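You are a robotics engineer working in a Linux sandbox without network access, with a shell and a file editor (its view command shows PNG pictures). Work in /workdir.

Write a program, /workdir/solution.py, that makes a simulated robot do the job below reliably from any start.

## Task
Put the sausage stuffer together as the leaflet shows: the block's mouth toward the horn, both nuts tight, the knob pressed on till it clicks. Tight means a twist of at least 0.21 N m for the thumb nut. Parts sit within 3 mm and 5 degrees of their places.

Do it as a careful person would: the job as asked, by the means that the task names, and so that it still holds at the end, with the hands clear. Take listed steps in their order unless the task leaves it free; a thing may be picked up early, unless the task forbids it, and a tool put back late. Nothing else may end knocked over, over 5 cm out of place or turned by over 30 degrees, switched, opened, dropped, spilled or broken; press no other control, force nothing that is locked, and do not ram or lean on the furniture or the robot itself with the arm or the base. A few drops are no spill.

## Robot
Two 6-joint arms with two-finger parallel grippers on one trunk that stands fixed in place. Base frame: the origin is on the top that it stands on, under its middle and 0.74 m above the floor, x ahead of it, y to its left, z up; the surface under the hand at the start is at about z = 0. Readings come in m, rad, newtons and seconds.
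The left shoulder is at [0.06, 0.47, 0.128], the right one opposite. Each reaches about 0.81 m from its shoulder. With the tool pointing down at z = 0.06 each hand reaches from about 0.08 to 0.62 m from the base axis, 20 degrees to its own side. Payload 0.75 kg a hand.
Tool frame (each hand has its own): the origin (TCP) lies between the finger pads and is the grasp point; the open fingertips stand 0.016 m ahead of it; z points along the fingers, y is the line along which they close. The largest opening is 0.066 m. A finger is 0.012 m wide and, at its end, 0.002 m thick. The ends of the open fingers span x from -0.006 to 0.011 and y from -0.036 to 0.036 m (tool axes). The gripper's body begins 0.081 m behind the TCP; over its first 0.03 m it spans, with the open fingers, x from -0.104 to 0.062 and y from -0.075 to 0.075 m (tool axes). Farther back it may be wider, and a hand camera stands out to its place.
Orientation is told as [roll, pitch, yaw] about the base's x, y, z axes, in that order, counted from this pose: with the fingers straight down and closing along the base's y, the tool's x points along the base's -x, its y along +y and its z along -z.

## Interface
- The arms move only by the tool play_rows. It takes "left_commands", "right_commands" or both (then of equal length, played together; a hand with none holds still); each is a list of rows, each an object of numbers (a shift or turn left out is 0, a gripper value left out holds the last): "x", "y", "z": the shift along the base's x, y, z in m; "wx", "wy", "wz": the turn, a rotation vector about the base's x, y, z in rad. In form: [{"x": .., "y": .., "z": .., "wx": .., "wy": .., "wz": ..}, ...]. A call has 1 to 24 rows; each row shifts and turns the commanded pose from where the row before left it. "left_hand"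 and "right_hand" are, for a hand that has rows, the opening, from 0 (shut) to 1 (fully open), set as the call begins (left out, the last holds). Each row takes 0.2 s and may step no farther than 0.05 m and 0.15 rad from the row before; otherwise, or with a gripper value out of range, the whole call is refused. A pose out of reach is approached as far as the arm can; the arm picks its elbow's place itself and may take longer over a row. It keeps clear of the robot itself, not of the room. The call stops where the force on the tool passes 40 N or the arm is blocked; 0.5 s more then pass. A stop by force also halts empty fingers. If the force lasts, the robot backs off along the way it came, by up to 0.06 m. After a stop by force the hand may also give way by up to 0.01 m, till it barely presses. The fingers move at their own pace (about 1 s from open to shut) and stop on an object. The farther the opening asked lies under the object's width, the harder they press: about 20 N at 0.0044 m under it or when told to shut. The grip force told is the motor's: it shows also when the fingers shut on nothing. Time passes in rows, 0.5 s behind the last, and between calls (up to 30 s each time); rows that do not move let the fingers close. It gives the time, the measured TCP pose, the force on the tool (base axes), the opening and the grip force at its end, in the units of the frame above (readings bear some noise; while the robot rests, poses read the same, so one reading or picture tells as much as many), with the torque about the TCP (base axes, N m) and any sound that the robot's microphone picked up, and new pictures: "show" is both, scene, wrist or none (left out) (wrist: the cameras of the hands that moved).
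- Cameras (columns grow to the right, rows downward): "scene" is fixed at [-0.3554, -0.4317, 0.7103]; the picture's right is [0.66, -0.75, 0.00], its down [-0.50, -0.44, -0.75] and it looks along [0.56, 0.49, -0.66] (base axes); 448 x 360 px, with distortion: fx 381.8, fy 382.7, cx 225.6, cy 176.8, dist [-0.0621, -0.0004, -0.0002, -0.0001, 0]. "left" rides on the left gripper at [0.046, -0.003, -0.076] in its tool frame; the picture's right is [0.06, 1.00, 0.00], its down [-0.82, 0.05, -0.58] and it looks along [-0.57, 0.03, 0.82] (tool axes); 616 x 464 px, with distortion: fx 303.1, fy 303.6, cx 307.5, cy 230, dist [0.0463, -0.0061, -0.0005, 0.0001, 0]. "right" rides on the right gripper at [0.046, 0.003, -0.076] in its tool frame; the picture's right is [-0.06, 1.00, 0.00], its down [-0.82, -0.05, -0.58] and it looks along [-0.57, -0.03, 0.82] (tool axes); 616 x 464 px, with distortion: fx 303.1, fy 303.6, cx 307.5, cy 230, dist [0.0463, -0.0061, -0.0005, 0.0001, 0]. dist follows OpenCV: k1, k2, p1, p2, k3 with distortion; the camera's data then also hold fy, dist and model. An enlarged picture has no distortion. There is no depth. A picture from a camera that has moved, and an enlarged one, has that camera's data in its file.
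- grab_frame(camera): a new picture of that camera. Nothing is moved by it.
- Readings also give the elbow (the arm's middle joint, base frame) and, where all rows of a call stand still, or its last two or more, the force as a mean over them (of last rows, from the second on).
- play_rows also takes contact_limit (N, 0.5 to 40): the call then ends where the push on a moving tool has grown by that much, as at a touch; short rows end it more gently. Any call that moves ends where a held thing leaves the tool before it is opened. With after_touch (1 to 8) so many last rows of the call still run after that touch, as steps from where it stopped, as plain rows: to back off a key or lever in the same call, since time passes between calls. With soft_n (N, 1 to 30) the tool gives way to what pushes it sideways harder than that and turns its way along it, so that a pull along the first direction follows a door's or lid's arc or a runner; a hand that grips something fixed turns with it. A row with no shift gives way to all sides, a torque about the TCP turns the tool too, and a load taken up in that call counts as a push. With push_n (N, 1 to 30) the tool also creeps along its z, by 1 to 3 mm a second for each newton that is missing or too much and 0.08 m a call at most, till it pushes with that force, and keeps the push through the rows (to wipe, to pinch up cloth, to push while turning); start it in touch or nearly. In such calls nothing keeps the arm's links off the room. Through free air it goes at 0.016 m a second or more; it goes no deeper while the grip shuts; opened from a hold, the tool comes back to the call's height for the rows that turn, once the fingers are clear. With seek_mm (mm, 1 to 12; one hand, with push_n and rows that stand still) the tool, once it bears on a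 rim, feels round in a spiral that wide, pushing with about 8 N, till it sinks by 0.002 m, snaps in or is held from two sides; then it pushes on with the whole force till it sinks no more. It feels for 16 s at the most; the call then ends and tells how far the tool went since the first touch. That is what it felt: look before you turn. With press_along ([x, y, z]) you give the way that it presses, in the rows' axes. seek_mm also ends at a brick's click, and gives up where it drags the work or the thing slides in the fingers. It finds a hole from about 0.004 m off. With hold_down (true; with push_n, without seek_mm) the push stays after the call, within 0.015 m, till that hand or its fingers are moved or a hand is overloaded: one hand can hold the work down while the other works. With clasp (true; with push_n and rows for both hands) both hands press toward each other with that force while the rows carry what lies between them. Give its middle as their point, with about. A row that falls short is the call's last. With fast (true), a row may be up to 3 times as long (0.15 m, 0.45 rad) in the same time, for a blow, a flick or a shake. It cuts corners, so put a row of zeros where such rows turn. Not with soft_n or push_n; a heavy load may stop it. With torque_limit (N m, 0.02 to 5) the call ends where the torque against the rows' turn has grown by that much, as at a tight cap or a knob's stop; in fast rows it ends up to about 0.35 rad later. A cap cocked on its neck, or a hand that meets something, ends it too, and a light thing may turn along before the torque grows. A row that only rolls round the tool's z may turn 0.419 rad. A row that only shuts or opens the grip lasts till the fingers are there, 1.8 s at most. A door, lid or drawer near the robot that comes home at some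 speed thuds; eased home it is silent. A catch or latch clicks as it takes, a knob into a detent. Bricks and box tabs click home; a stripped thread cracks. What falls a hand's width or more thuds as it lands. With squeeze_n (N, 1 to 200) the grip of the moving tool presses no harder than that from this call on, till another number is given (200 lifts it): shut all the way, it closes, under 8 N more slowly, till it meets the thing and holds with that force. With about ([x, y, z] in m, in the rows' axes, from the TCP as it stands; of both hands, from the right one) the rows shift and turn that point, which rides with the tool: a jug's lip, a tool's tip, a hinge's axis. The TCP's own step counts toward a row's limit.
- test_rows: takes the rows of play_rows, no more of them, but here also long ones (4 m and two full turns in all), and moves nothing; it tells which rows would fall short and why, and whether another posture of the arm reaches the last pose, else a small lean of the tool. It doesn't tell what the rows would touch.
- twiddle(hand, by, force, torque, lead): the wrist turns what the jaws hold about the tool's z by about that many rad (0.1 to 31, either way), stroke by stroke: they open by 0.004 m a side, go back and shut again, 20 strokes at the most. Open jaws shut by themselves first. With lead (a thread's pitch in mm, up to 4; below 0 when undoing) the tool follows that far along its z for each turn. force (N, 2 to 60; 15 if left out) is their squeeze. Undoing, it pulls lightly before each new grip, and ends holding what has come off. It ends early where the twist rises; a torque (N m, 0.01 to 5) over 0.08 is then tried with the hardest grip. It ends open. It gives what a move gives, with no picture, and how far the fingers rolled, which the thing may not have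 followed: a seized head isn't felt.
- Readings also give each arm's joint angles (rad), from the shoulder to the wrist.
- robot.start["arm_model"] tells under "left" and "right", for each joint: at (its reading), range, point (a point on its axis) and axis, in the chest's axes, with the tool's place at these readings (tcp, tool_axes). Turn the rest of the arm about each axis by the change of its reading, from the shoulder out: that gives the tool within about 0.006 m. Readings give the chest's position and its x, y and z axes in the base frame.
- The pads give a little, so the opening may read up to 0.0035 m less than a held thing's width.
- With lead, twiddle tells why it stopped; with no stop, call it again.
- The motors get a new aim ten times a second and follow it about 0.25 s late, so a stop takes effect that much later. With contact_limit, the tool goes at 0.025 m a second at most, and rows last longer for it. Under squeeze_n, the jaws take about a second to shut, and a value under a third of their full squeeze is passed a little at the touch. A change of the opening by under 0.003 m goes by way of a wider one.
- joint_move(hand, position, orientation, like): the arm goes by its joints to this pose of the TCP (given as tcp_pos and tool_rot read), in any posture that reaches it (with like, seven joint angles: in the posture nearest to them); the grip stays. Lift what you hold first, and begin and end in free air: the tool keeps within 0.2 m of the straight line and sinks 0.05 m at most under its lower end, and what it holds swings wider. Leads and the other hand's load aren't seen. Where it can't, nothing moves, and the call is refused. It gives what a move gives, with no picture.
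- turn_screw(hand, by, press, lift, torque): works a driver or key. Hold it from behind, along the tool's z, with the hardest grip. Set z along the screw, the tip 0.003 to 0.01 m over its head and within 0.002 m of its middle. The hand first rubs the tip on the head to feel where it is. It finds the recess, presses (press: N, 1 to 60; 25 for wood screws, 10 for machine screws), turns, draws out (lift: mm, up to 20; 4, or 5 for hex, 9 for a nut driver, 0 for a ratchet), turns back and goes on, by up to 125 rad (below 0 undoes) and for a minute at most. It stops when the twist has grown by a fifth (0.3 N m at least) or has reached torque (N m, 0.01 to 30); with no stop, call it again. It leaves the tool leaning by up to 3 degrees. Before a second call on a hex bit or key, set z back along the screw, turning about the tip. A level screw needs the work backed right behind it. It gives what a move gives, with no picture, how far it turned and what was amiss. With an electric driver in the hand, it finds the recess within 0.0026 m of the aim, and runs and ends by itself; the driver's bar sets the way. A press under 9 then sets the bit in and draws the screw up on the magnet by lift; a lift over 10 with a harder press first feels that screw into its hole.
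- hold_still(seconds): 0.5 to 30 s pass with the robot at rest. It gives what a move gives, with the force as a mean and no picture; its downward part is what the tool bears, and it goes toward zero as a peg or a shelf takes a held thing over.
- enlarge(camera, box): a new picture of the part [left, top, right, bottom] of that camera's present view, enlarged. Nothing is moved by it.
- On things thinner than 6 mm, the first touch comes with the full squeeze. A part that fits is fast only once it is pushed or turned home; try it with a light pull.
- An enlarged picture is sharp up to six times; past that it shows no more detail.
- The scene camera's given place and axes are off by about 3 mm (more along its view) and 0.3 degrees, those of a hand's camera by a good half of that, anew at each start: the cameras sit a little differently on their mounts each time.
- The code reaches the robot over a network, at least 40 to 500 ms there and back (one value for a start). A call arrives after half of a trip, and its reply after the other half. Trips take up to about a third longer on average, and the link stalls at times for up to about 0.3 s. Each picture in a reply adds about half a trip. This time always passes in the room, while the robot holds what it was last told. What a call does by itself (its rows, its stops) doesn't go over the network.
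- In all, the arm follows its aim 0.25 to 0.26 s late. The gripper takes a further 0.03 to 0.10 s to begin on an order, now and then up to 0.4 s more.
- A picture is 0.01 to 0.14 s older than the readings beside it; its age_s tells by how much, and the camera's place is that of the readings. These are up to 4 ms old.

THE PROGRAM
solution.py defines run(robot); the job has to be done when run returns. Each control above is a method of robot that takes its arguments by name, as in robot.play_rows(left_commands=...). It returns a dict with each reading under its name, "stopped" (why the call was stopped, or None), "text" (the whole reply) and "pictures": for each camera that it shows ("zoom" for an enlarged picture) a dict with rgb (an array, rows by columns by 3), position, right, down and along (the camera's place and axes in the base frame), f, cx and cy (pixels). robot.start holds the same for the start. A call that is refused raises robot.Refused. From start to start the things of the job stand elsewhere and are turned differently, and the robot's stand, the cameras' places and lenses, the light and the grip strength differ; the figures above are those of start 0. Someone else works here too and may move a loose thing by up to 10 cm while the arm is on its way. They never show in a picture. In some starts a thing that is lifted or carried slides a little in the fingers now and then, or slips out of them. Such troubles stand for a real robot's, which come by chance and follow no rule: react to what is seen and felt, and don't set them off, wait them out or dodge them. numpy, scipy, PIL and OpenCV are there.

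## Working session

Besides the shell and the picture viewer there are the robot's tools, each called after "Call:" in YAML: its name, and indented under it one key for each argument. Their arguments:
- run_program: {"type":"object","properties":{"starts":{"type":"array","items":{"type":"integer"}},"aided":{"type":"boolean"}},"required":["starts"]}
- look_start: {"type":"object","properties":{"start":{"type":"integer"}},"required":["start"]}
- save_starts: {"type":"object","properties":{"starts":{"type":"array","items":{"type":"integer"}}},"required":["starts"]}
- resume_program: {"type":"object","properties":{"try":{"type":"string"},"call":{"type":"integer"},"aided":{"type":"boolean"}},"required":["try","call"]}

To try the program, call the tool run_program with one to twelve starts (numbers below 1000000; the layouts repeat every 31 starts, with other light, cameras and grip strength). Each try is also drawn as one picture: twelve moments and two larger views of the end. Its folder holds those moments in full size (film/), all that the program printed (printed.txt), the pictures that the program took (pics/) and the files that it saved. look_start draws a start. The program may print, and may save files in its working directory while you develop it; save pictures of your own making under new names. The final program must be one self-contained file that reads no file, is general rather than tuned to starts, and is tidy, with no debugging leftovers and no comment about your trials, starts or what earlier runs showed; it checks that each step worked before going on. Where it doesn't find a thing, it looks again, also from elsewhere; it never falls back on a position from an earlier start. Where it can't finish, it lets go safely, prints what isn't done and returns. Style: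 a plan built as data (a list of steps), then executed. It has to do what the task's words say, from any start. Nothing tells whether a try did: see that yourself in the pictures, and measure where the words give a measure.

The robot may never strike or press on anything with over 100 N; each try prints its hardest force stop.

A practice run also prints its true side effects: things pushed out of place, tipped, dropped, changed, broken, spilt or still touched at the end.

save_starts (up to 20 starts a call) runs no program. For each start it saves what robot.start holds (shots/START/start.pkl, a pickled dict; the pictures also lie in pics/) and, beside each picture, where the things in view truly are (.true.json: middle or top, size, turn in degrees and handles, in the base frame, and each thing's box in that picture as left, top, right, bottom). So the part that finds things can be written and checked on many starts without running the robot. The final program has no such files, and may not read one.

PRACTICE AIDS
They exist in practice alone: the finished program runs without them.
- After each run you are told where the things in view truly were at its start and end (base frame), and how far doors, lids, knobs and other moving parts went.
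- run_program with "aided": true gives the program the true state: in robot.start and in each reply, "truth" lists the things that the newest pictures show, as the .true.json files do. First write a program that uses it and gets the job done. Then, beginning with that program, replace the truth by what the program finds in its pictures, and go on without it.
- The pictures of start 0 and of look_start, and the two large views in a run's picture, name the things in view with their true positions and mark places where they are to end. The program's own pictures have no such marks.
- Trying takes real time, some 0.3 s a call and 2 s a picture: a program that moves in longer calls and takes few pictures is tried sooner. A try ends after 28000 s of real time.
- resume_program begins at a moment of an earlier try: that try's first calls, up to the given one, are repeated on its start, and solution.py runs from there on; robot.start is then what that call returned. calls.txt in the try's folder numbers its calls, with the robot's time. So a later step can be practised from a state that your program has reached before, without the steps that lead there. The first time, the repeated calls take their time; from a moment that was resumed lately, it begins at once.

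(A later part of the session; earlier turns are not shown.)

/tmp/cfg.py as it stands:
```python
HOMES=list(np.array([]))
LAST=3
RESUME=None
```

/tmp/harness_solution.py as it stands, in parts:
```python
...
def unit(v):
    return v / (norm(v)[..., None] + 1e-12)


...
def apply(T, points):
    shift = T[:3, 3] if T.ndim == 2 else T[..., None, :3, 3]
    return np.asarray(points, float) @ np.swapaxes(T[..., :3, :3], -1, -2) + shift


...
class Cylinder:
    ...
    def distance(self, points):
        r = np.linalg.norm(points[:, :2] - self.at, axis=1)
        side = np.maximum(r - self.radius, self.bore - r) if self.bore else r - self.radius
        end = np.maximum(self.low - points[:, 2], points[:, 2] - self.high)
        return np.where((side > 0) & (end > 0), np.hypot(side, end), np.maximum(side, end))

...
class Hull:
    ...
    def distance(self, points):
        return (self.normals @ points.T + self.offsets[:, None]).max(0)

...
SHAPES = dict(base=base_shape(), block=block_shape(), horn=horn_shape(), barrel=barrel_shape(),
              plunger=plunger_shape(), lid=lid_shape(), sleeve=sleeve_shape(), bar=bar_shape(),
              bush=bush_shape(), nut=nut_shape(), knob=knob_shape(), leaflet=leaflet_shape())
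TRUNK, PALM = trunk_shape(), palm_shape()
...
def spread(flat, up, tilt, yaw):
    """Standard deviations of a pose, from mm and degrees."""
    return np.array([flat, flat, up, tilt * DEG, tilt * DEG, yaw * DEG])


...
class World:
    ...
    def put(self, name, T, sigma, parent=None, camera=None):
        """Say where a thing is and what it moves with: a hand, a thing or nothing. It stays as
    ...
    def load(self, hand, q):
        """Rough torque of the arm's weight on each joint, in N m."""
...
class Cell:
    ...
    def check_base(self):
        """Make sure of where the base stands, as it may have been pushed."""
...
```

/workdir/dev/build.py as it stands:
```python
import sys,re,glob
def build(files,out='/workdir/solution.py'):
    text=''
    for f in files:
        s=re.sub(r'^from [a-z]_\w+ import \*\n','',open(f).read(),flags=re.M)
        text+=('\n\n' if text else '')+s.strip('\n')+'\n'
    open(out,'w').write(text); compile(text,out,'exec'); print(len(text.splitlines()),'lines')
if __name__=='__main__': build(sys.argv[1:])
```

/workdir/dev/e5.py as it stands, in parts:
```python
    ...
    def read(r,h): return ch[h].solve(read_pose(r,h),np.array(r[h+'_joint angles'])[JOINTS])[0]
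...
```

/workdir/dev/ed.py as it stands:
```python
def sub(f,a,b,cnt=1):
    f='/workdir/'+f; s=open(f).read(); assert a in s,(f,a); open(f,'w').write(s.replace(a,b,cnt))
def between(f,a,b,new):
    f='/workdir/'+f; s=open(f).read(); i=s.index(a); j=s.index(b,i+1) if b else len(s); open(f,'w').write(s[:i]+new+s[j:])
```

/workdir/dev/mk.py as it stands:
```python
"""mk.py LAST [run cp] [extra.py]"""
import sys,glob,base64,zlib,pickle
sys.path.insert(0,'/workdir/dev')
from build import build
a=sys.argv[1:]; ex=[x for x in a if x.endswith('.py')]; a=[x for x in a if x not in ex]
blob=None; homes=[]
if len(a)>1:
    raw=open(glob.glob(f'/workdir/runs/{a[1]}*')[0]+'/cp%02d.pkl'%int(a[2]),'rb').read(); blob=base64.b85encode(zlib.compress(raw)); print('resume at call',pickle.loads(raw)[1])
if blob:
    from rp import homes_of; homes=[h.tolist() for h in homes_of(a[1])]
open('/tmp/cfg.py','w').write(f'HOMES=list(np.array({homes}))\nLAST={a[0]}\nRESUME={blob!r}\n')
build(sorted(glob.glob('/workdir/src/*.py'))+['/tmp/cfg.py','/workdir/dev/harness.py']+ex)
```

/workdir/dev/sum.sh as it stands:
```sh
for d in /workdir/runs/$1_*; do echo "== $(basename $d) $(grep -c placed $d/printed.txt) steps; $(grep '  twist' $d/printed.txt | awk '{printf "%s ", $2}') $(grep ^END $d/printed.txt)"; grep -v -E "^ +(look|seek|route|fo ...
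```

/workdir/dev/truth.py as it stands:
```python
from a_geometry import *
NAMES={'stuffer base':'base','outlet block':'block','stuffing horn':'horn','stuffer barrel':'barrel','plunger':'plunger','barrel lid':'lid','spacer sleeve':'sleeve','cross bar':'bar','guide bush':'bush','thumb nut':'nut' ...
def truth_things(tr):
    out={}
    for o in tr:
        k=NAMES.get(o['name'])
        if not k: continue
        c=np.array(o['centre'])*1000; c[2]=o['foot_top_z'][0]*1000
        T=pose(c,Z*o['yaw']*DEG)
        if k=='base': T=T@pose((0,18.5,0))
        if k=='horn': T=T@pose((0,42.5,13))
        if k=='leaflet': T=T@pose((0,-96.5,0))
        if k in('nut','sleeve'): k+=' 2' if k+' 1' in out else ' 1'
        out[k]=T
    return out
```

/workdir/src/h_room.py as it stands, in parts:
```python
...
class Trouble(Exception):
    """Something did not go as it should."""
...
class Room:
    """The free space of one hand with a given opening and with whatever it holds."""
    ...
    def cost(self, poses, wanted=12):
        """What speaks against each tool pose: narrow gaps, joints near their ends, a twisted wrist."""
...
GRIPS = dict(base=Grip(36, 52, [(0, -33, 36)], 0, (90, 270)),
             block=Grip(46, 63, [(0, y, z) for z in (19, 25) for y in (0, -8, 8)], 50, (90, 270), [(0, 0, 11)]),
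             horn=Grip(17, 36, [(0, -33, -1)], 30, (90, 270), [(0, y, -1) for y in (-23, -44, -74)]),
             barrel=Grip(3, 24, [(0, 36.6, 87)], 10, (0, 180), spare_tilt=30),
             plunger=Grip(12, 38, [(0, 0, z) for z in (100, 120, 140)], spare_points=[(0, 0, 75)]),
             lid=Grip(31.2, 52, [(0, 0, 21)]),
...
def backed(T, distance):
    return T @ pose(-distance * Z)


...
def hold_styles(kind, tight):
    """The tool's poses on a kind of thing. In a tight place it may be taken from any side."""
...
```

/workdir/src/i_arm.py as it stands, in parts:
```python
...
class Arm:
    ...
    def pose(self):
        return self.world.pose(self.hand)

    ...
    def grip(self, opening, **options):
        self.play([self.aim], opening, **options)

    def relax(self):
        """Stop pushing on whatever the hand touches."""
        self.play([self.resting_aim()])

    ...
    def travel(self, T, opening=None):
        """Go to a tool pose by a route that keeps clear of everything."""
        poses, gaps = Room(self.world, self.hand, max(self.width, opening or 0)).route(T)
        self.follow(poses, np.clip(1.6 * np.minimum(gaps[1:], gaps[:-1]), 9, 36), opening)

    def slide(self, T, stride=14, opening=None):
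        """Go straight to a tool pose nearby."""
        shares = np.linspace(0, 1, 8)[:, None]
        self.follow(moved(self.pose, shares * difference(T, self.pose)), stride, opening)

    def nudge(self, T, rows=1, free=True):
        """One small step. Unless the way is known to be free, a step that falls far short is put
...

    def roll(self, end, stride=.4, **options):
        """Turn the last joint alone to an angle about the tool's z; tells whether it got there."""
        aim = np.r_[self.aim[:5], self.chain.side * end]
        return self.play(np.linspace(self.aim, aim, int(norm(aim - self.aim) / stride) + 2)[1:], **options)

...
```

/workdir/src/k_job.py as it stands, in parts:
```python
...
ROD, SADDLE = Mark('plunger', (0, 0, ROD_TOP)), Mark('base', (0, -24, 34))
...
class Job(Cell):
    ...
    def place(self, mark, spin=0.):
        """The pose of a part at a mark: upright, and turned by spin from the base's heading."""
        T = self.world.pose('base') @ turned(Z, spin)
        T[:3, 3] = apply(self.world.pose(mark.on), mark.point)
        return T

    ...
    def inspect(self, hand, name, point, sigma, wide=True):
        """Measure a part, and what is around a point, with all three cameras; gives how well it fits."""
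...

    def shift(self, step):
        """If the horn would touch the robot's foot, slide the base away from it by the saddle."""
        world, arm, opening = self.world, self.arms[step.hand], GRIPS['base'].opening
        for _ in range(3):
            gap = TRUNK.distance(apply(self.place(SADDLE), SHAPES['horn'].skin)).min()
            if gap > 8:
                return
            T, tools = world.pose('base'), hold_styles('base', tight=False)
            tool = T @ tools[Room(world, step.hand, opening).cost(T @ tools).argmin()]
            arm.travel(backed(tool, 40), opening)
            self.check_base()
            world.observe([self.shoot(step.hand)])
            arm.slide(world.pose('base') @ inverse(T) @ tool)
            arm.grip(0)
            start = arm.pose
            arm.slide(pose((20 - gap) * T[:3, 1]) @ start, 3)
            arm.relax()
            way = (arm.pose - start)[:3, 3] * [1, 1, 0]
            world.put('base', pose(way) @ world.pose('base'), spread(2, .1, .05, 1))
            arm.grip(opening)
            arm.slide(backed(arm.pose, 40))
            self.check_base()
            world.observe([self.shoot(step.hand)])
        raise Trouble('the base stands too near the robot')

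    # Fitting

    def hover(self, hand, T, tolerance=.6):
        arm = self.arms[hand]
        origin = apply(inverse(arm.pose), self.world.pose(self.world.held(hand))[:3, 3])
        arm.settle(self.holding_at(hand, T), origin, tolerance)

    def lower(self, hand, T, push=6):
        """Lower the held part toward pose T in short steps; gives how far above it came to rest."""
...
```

Call:
run_program:
  starts: [498,405,436]

```text
start 498: the program ran to its end; ended at 380 s after 264 calls; force stops 0; side effects: none; picture: runs/037_start498/film.png
truly, at the start (base frame, m): stuffer base middle [0.139, -0.002, 0.1], turned -85.0 degrees; outlet block middle [0.075, 0.215, 0.031], turned 0.0 degrees; stuffing horn middle [0.06, -0.219, 0.027], turned -2.0 degrees; stuffer barrel middle [0.202, 0.325, 0.06], turned -90.0 degrees; plunger middle [0.202, 0.215, 0.098], turned -90.0 degrees; barrel lid middle [0.08, 0.325, 0.023], turned -90.0 degrees; spacer sleeve middle [0.24, -0.158, 0.04], turned -92.0 degrees; spacer sleeve middle [0.237, -0.223, 0.04], turned -92.0 degrees; cross bar middle [0.115, -0.228, 0.024], turned -92.0 degrees; guide bush middle [0.234, -0.293, 0.021], turned -92.0 degrees; thumb nut middle [0.18, -0.156, 0.019], turned 88.0 degrees; thumb nut middle [0.177, -0.22, 0.019], turned 88.0 degrees; palm knob middle [0.171, -0.29, 0.031], turned 88.0 degrees; red napkin middle [0.351, 0.56, 0.013], its own corners [[0.419, 0.544, 0.001], [0.426, 0.624, 0.011], [0.249, 0.539, 0.001], [0.358, 0.46, 0.002]], 35% lying open; fittings board middle [0.151, -0.229, 0.014], turned -92.0 degrees; sausage stuffer leaflet middle [0.408, 0.006, 0.133], turned -94.0 degrees
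truly, at the end (base frame, m): stuffer base middle [0.141, 0.0, 0.1], turned -85.0 degrees; outlet block middle [0.075, 0.215, 0.031], turned 0.0 degrees; stuffing horn middle [0.06, -0.219, 0.027], turned -2.0 degrees; stuffer barrel middle [0.202, 0.325, 0.06], turned -90.0 degrees; plunger middle [0.202, 0.215, 0.098], turned -90.0 degrees; barrel lid middle [0.08, 0.325, 0.023], turned -90.0 degrees; spacer sleeve middle [0.24, -0.158, 0.04], turned -92.0 degrees; spacer sleeve middle [0.237, -0.223, 0.04], turned -92.0 degrees; cross bar middle [0.115, -0.228, 0.024], turned -92.0 degrees; guide bush middle [0.234, -0.293, 0.021], turned -92.0 degrees; thumb nut middle [0.18, -0.156, 0.019], turned 88.0 degrees; thumb nut middle [0.177, -0.22, 0.019], turned 88.0 degrees; palm knob middle [0.171, -0.29, 0.031], turned 88.0 degrees; fittings board middle [0.151, -0.229, 0.014], turned -92.0 degrees; barrel board middle [0.14, 0.27, 0.005], turned -90.0 degrees; sausage stuffer leaflet middle [0.408, 0.006, 0.133], turned -94.0 degrees

start 405: the program ran to its end; ended at 377 s after 269 calls; force stops 0; side effects: none; picture: runs/037_start405/film.png
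truly, at the start (base frame, m): stuffer base middle [0.139, -0.002, 0.1], turned -85.0 degrees; outlet block middle [0.075, 0.215, 0.031], turned 0.0 degrees; stuffing horn middle [0.06, -0.219, 0.027], turned -2.0 degrees; stuffer barrel middle [0.202, 0.325, 0.06], turned -90.0 degrees; plunger middle [0.202, 0.215, 0.098], turned -90.0 degrees; barrel lid middle [0.08, 0.325, 0.023], turned -90.0 degrees; spacer sleeve middle [0.24, -0.158, 0.04], turned -92.0 degrees; spacer sleeve middle [0.237, -0.223, 0.04], turned -92.0 degrees; cross bar middle [0.115, -0.228, 0.024], turned -92.0 degrees; guide bush middle [0.234, -0.293, 0.021], turned -92.0 degrees; thumb nut middle [0.18, -0.156, 0.019], turned 88.0 degrees; thumb nut middle [0.177, -0.221, 0.019], turned 88.0 degrees; palm knob middle [0.171, -0.29, 0.031], turned 88.0 degrees; sausage stuffer leaflet middle [0.408, 0.006, 0.133], turned -94.0 degrees; blue dish cloth middle [0.331, -0.522, 0.019], its own corners [[0.221, -0.568, 0.006], [0.315, -0.485, 0.001], [0.454, -0.451, 0.001], [0.329, -0.577, 0.001]], 34% lying open; fittings board middle [0.151, -0.229, 0.014], turned -92.0 degrees
truly, at the end (base frame, m): stuffer base middle [0.141, -0.001, 0.1], turned -85.0 degrees; outlet block middle [0.075, 0.215, 0.031], turned 0.0 degrees; stuffing horn middle [0.06, -0.219, 0.027], turned -2.0 degrees; stuffer barrel middle [0.202, 0.325, 0.06], turned -90.0 degrees; plunger middle [0.202, 0.215, 0.098], turned -90.0 degrees; barrel lid middle [0.08, 0.325, 0.023], turned -90.0 degrees; spacer sleeve middle [0.24, -0.158, 0.04], turned -92.0 degrees; spacer sleeve middle [0.237, -0.223, 0.04], turned -92.0 degrees; cross bar middle [0.115, -0.228, 0.024], turned -92.0 degrees; guide bush middle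 [0.234, -0.293, 0.021], turned -92.0 degrees; thumb nut middle [0.18, -0.156, 0.019], turned 88.0 degrees; thumb nut middle [0.177, -0.221, 0.019], turned 88.0 degrees; palm knob middle [0.171, -0.29, 0.031], turned 88.0 degrees; fittings board middle [0.151, -0.229, 0.014], turned -92.0 degrees; barrel board middle [0.14, 0.27, 0.005], turned -90.0 degrees; sausage stuffer leaflet middle [0.408, 0.006, 0.133], turned -94.0 degrees

start 436: the program ran to its end; ended at 376 s after 264 calls; force stops 0; side effects: none; picture: runs/037_start436/film.png
truly, at the start (base frame, m): stuffer base middle [0.139, -0.002, 0.1], turned -85.0 degrees; outlet block middle [0.075, 0.215, 0.031], turned 0.0 degrees; stuffing horn middle [0.06, -0.219, 0.027], turned -2.0 degrees; stuffer barrel middle [0.202, 0.325, 0.06], turned -90.0 degrees; plunger middle [0.202, 0.215, 0.098], turned -90.0 degrees; barrel lid middle [0.08, 0.325, 0.023], turned -90.0 degrees; spacer sleeve middle [0.24, -0.158, 0.04], turned -92.0 degrees; spacer sleeve middle [0.237, -0.223, 0.04], turned -92.0 degrees; cross bar middle [0.115, -0.228, 0.024], turned -92.0 degrees; guide bush middle [0.234, -0.293, 0.021], turned -92.0 degrees; thumb nut middle [0.18, -0.156, 0.019], turned 88.0 degrees; thumb nut middle [0.177, -0.22, 0.019], turned 88.0 degrees; palm knob middle [0.171, -0.29, 0.031], turned 88.0 degrees; sausage stuffer leaflet middle [0.408, 0.006, 0.133], turned -94.0 degrees; fittings board middle [0.151, -0.229, 0.014], turned -92.0 degrees; barrel board middle [0.14, 0.27, 0.005], turned -90.0 degrees
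truly, at the end (base frame, m): stuffer base middle [0.14, 0.0, 0.1], turned -86.0 degrees; outlet block middle [0.075, 0.215, 0.031], turned 0.0 degrees; stuffing horn middle [0.06, -0.219, 0.027], turned -2.0 degrees; stuffer barrel middle [0.202, 0.325, 0.06], turned -90.0 degrees; plunger middle [0.202, 0.215, 0.098], turned -90.0 degrees; barrel lid middle [0.08, 0.325, 0.023], turned -90.0 degrees; spacer sleeve middle [0.24, -0.158, 0.04], turned -92.0 degrees; spacer sleeve middle [0.237, -0.223, 0.04], turned -92.0 degrees; cross bar middle [0.115, -0.228, 0.024], turned -92.0 degrees; guide bush middle [0.234, -0.293, 0.021], turned -92.0 degrees; thumb nut middle [0.18, -0.156, 0.019], turned 88.0 degrees; thumb nut middle [0.177, -0.22, 0.019], turned 88.0 degrees; palm knob middle [0.171, -0.29, 0.031], turned 88.0 degrees; barrel board middle [0.14, 0.27, 0.005], turned -90.0 degrees; fittings board middle [0.151, -0.229, 0.014], turned -92.0 degrees; sausage stuffer leaflet middle [0.408, 0.006, 0.133], turned -94.0 degrees
```

```bash
cd /workdir && sed -n '/STEP 0/,$p' runs/037_start498/printed.txt | head -45 | cut -c1-170; python3 - <<'E'
import pickle
L=pickle.load(open('runs/037_start498/log.pkl','rb'))
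for n,name,k,r in L[44:72]:
    if name=='play_rows': print(n,len(k.get('right_commands',[])),r['right_tcp_pos'],r['right_contact_force'],r['right_grip_width'])
E
```

```text
STEP 0 shift base
    route right 37 gap 4.7 to [129.2 -3.1 86.0] cpu 1.6
      follow 42 err [0.7 0.2 0.2 0.3 -0.0 0.1] w 51.9
    look 43 s base 87/231 sleeve 2 99/24
    look 44 r base 96/215
      follow 45 err [-0.2 0.4 0.4 -0.2 -0.1 0.2] w 51.9
      grip 46 0 35.9 25.9
      follow 47 err [-16.1 -1.0 0.0 -0.4 0.3 0.1] w 35.9
      grip 49 52 51.9 0.0
      follow 50 err [-0.5 1.2 -1.5 0.2 0.1 0.3] w 51.9
    look 51 s base 84/238
    look 52 r base 97/217
    route right 2 gap 7.4 to [130.0 -3.2 86.1] cpu 0.2
      follow 53 err [0.8 0.6 1.9 0.4 -0.1 0.2] w 51.9
    look 54 s base 85/243
    look 55 r base 96/212
      follow 56 err [0.9 -0.3 0.3 0.1 -0.2 -0.1] w 51.9
      grip 57 0 35.9 25.8
      follow 58 err [-15.4 -0.9 0.1 -0.5 0.2 0.2] w 35.9
      grip 60 52 51.9 0.1
      follow 61 err [-0.1 0.3 -2.4 0.0 0.1 0.2] w 51.9
    look 62 s base 86/238
    look 63 r base 96/216
    route right 2 gap 7.6 to [130.1 -3.1 86.1] cpu 0.2
      follow 64 err [0.6 1.4 0.8 0.4 -0.1 0.1] w 51.9
    look 65 s base 86/240
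    look 66 r base 97/215
      follow 67 err [0.8 0.3 1.9 0.2 -0.1 -0.1] w 51.9
      grip 68 0 35.9 26.1
      follow 69 err [-15.1 -0.8 0.1 -0.9 0.2 0.3] w 35.9
      grip 71 52 51.9 0.0
      follow 72 err [-0.8 0.8 -3.3 -0.1 0.3 0.3] w 51.9
    look 73 s base 85/238
    look 74 r base 96/221
shift base: the base stands too near the robot
      grip 76 51.9 51.9 0.0
      follow 77 err [7.6 -0.8 1.2 0.4 0.0 -0.5] w 51.9
    look 78 s base 89/252
    route right 9 gap 0.7 to [130.2 -2.8 86.1] cpu 1.3
      follow 79 err [1.2 -0.0 1.7 0.2 -0.1 -0.1] w 51.9
    look 80 s base 87/235
    look 81 r base 96/213
      follow 82 err [0.3 0.8 -0.4 0.2 -0.2 0.2] w 51.9
      grip 83 0 35.9 26.2
      follow 84 err [-15.1 -0.9 -0.1 -0.6 0.4 0.1] w 35.9
45 5 [0.1324, -0.005, 0.0438] [1.1, 2.1, 4.7] 0.0519
46 1 [0.1325, -0.005, 0.0427] [0.9, 5.6, 7.9] 0.0359
47 7 [0.1324, -0.0047, 0.0427] [-8.6, -24.8, 1.5] 0.0359
48 1 [0.1325, -0.0047, 0.0427] [-2.4, -2.0, -3.2] 0.0359
49 1 [0.1324, -0.0046, 0.0427] [-3.1, -1.5, -1.8] 0.0519
50 5 [0.1322, -0.0028, 0.0811] [-0.2, 5.1, -6.0] 0.0519
53 2 [0.1333, -0.0043, 0.0852] [1.4, 18.0, 0.2] 0.0519
56 5 [0.1333, -0.0055, 0.0436] [-0.1, 2.7, 5.8] 0.0519
57 1 [0.1332, -0.0048, 0.0431] [-1.7, -8.5, 1.0] 0.0359
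58 7 [0.1331, -0.0044, 0.0432] [-9.3, -25.1, 2.8] 0.0359
59 1 [0.1331, -0.0044, 0.0431] [-3.5, -1.2, -0.2] 0.0359
60 1 [0.1328, -0.0043, 0.0432] [-3.7, 1.4, -0.2] 0.0519
61 5 [0.1328, -0.0035, 0.0807] [-0.8, 1.1, -7.8] 0.0519
64 2 [0.1333, -0.0034, 0.084] [0.4, 17.9, -2.1] 0.0519
67 5 [0.1334, -0.0048, 0.0452] [-0.4, 2.0, 5.7] 0.0519
68 1 [0.1328, -0.0046, 0.0431] [-2.4, -7.6, 2.5] 0.0359
69 7 [0.1328, -0.0042, 0.0432] [-11.1, -27.2, 2.8] 0.0359
70 1 [0.1329, -0.0042, 0.0432] [-5.1, -8.1, -1.1] 0.0359
71 1 [0.1321, -0.0039, 0.0432] [-4.9, -7.6, -1.7] 0.0519
72 5 [0.1317, -0.0023, 0.0798] [-3.0, 0.9, -8.9] 0.0519
```

```bash
cd /workdir/dev && python3 - <<'E'
from ed import *
between
import inspect; print(inspect.getsource(between))
s=open('/workdir/src/k_job.py').read()
a=s.index('    def shift(self, step):'); b=s.index('    # Fitting')
s=s[:a]+'''    def shift(self, step):
        """If the horn would touch the robot's foot, slide the base away from it by the saddle."""
        def gap():
            return TRUNK.distance(apply(self.place(SADDLE), SHAPES['horn'].skin)).min()

        if gap() > 7:
            return
        world, arm, opening = self.world, self.arms[step.hand], GRIPS['base'].opening
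        tools = hold_styles('base', tight=False)
        tool = tools[Room(world, step.hand, opening).cost(world.pose('base') @ tools).argmin()]
        arm.travel(backed(world.pose('base') @ tool, 40), opening)
        self.check_base()
        arm.slide(world.pose('base') @ tool)
        arm.grip(0)
        way = arm.drag((13 - gap()) * world.pose('base')[:3, 1])
        world.put('base', pose(way * [1, 1, 0]) @ world.pose('base'), spread(2, .1, .05, 1))
        arm.grip(opening)
        arm.slide(backed(world.pose('base') @ tool, 40))
        self.check_base()
        if gap() < 7:
            raise Trouble('the base stands too near the robot')

'''+s[b:]
open('/workdir/src/k_job.py','w').write(s)
sub('src/i_arm.py','''    def roll(self, end''','''    def drag(self, way):
        """Pull ever harder till the tool has gone about this way, and relax; gives the way gone."""
        start = self.pose
        for lead in range(15, 75, 5):
            self.nudge(pose(lead * unit(way)) @ start, 2, free=False)
            if (self.pose - start)[:3, 3] @ way > way @ way or self.reply['stopped']:
                break
        self.relax()
        return (self.pose - start)[:3, 3]

    def roll(self, end''')
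E
cd ..; python3 dev/mk.py 3 037_start498 0
```

```text
def between(f,a,b,new):
    f='/workdir/'+f; s=open(f).read(); i=s.index(a); j=s.index(b,i+1) if b else len(s); open(f,'w').write(s[:i]+new+s[j:])

resume at call 41Traceback (most recent call last):
  File "/workdir/dev/mk.py", line 10, in <module>
    from rp import homes_of; homes=[h.tolist() for h in homes_of(a[1])]
                                    ^^^^^^^^
AttributeError: 'str' object has no attribute 'tolist'
```

```bash
cd /workdir && sed -i 's/^if blob:$/if 0:/' dev/mk.py && python3 dev/mk.py 3 037_start498 0
```

```text
resume at call 41
2493 lines
```

Call:
resume_program:
  try: "037_start498"
  call: 41

```text
start 498: the program ran to its end; ended at 225 s after 84 calls; force stops 0; side effects: none; picture: runs/038_start498/film.png
truly, at the start (base frame, m): stuffer base middle [0.139, -0.002, 0.1], turned -85.0 degrees; outlet block middle [0.075, 0.215, 0.031], turned 0.0 degrees; stuffing horn middle [0.06, -0.219, 0.027], turned -2.0 degrees; stuffer barrel middle [0.202, 0.325, 0.06], turned -90.0 degrees; plunger middle [0.202, 0.215, 0.098], turned -90.0 degrees; barrel lid middle [0.08, 0.325, 0.023], turned -90.0 degrees; spacer sleeve middle [0.24, -0.158, 0.04], turned -92.0 degrees; spacer sleeve middle [0.237, -0.223, 0.04], turned -92.0 degrees; cross bar middle [0.115, -0.228, 0.024], turned -92.0 degrees; guide bush middle [0.234, -0.293, 0.021], turned -92.0 degrees; thumb nut middle [0.18, -0.156, 0.019], turned 88.0 degrees; thumb nut middle [0.177, -0.22, 0.019], turned 88.0 degrees; palm knob middle [0.171, -0.29, 0.031], turned 88.0 degrees; red napkin middle [0.351, 0.56, 0.013], its own corners [[0.419, 0.544, 0.001], [0.426, 0.624, 0.011], [0.249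, 0.539, 0.001], [0.358, 0.46, 0.002]], 35% lying open; fittings board middle [0.151, -0.229, 0.014], turned -92.0 degrees; sausage stuffer leaflet middle [0.408, 0.006, 0.133], turned -94.0 degrees
truly, at the end (base frame, m): stuffer base middle [0.151, 0.008, 0.1], turned -86.0 degrees; outlet block middle [0.17, 0.008, 0.037], turned -86.0 degrees; stuffing horn middle [0.104, 0.004, 0.035], turned -86.0 degrees; stuffer barrel middle [0.202, 0.325, 0.06], turned -90.0 degrees; plunger middle [0.202, 0.215, 0.098], turned -90.0 degrees; barrel lid middle [0.08, 0.325, 0.023], turned -90.0 degrees; spacer sleeve middle [0.24, -0.158, 0.04], turned -92.0 degrees; spacer sleeve middle [0.237, -0.223, 0.04], turned -92.0 degrees; cross bar middle [0.115, -0.228, 0.024], turned -92.0 degrees; guide bush middle [0.234, -0.293, 0.021], turned -92.0 degrees; thumb nut middle [0.18, -0.156, 0.019], turned 88.0 degrees; thumb nut middle [0.177, -0.221, 0.019], turned 88.0 degrees; palm knob middle [0.171, -0.29, 0.031], turned 88.0 degrees; fittings board middle [0.151, -0.23, 0.014], turned -92.0 degrees; barrel board middle [0.14, 0.27, 0.005], turned -90.0 degrees; sausage stuffer leaflet middle [0.408, 0.006, 0.133], turned -94.0 degrees
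```

```bash
cd /workdir && R=$(ls -d runs/* | tail -1); echo $R; sed -n '/STEP 0/,/STEP 1/p' $R/printed.txt | head -60 | cut -c1-170; bash dev/sum.sh 038
```

```text
runs/038_start498
STEP 0 shift base
    route right 37 gap 4.7 to [129.2 -3.1 86.0] cpu 2.5
      follow 42 err [0.4 0.2 0.4 0.3 -0.2 -0.0] w 51.9
    look 43 s base 84/239 sleeve 2 99/24
      follow 44 err [-0.2 -0.2 0.1 -0.0 0.0 -0.1] w 51.9
      grip 45 0 35.9 26.0
      push  46 z 46.1 err [-14.9 -1.0 -0.1] F [-8.9 -19.5 2.8] w 35.9
      push  47 z 46.1 err [-19.9 -1.2 -0.1] F [-11.4 -28.5 3.2] w 35.9
      push  48 z 45.9 err [-24.7 -0.7 -0.2] F [-12.5 -29.0 3.9] w 35.9
      push  49 z 45.7 err [-29.1 -0.4 -0.4] F [-13.1 -28.3 3.8] w 35.9
      push  50 z 45.7 err [-33.1 0.3 -0.4] F [-15.1 -27.2 4.4] w 35.9
      push  51 z 46.4 err [-34.9 2.7 0.3] F [-16.0 -25.7 5.2] w 35.9
      push  52 z 46.2 err [-37.4 4.0 0.1] F [-16.2 -24.4 5.1] w 35.9
      push  53 z 46.3 err [-42.3 3.7 0.2] F [-17.4 -25.4 7.1] w 35.9
      push  54 z 47.2 err [-42.0 5.8 1.1] F [-17.5 -20.6 4.3] w 35.9
      grip 56 52 51.9 0.1
      follow 57 err [-0.4 0.6 0.5 -0.1 0.0 -0.1] w 51.9
    look 58 s base 89/241[-0.5 -0.7 -0.0 -0.0 -0.0 -0.8]
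  placed base [-0.0 0.0 0.0]
CHECKPOINT 1 call 58 t 117.5 cpu 4
STEP 1 fit block
== 038_start498 3 steps;  END t 224.3 cpu 34
```

```bash
cd /workdir && python3 dev/mk.py 16 && cd dev && python3 - <<'E'
from rp import *
rows={}
for d in glob.glob('/workdir/shots/[45]??'):
    s=int(d.split('/')[-1]); st=pickle.load(open(d+'/start.pkl','rb')); r=[]
    for c in ('scene','left','right'):
        im=st['pictures'][c]['rgb'].astype(np.float32); g=im.mean(2)
        hp=g-cv2.GaussianBlur(g,(0,0),1.); 
        r+=[np.percentile(g,75),np.log(np.median(im[...,0])/np.median(im[...,2])),np.median(np.abs(hp)),(im.max(2)>250).mean()]
    rows[s]=r
S=np.array(list(rows)); A=np.array(list(rows.values()))
for j,n in enumerate([c+' '+k for c in ('scene','left','right') for k in ('bright','cast','grain','clip')]):
    o=np.argsort(A[:,j]); print(n,'low',[(int(S[i]),round(float(A[i,j]),2)) for i in o[:3]],'med %.2f'%np.median(A[:,j]),'high',[(int(S[i]),round(float(A[i,j]),2)) for i in o[-3:]])
E
```

```text
2493 lines
scene bright low [(409, 107.67), (444, 108.0), (435, 111.67)] med 131.00 high [(480, 165.0), (434, 170.67), (448, 171.33)]
scene cast low [(539, 0.54), (405, 0.55), (484, 0.59)] med 0.76 high [(409, 0.99), (545, 1.01), (496, 1.22)]
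scene grain low [(484, 0.6), (511, 0.63), (407, 0.63)] med 0.95 high [(404, 1.58), (502, 1.59), (434, 1.76)]
scene clip low [(441, 0.0), (435, 0.0), (407, 0.0)] med 0.00 high [(514, 0.04), (480, 0.06), (434, 0.14)]
left bright low [(540, 108.33), (533, 116.0), (537, 117.0)] med 141.33 high [(509, 184.0), (508, 189.0), (471, 191.67)]
left cast low [(442, 0.34), (513, 0.43), (445, 0.46)] med 0.83 high [(452, 1.07), (498, 1.12), (538, 1.22)]
left grain low [(544, 0.43), (542, 0.43), (413, 0.43)] med 0.75 high [(507, 1.39), (405, 1.42), (508, 1.5)]
left clip low [(472, 0.0), (443, 0.0), (417, 0.0)] med 0.00 high [(416, 0.1), (508, 0.12), (471, 0.13)]
right bright low [(444, 96.67), (511, 97.67), (481, 102.0)] med 134.33 high [(512, 177.33), (448, 185.67), (508, 189.33)]
right cast low [(545, 0.76), (437, 0.79), (529, 0.81)] med 0.97 high [(442, 1.12), (453, 1.14), (415, 1.15)]
right grain low [(504, 0.36), (442, 0.37), (506, 0.38)] med 0.74 high [(527, 1.33), (406, 1.37), (448, 1.39)]
right clip low [(472, 0.0), (438, 0.0), (541, 0.0)] med 0.00 high [(480, 0.1), (448, 0.1), (508, 0.2)]
```

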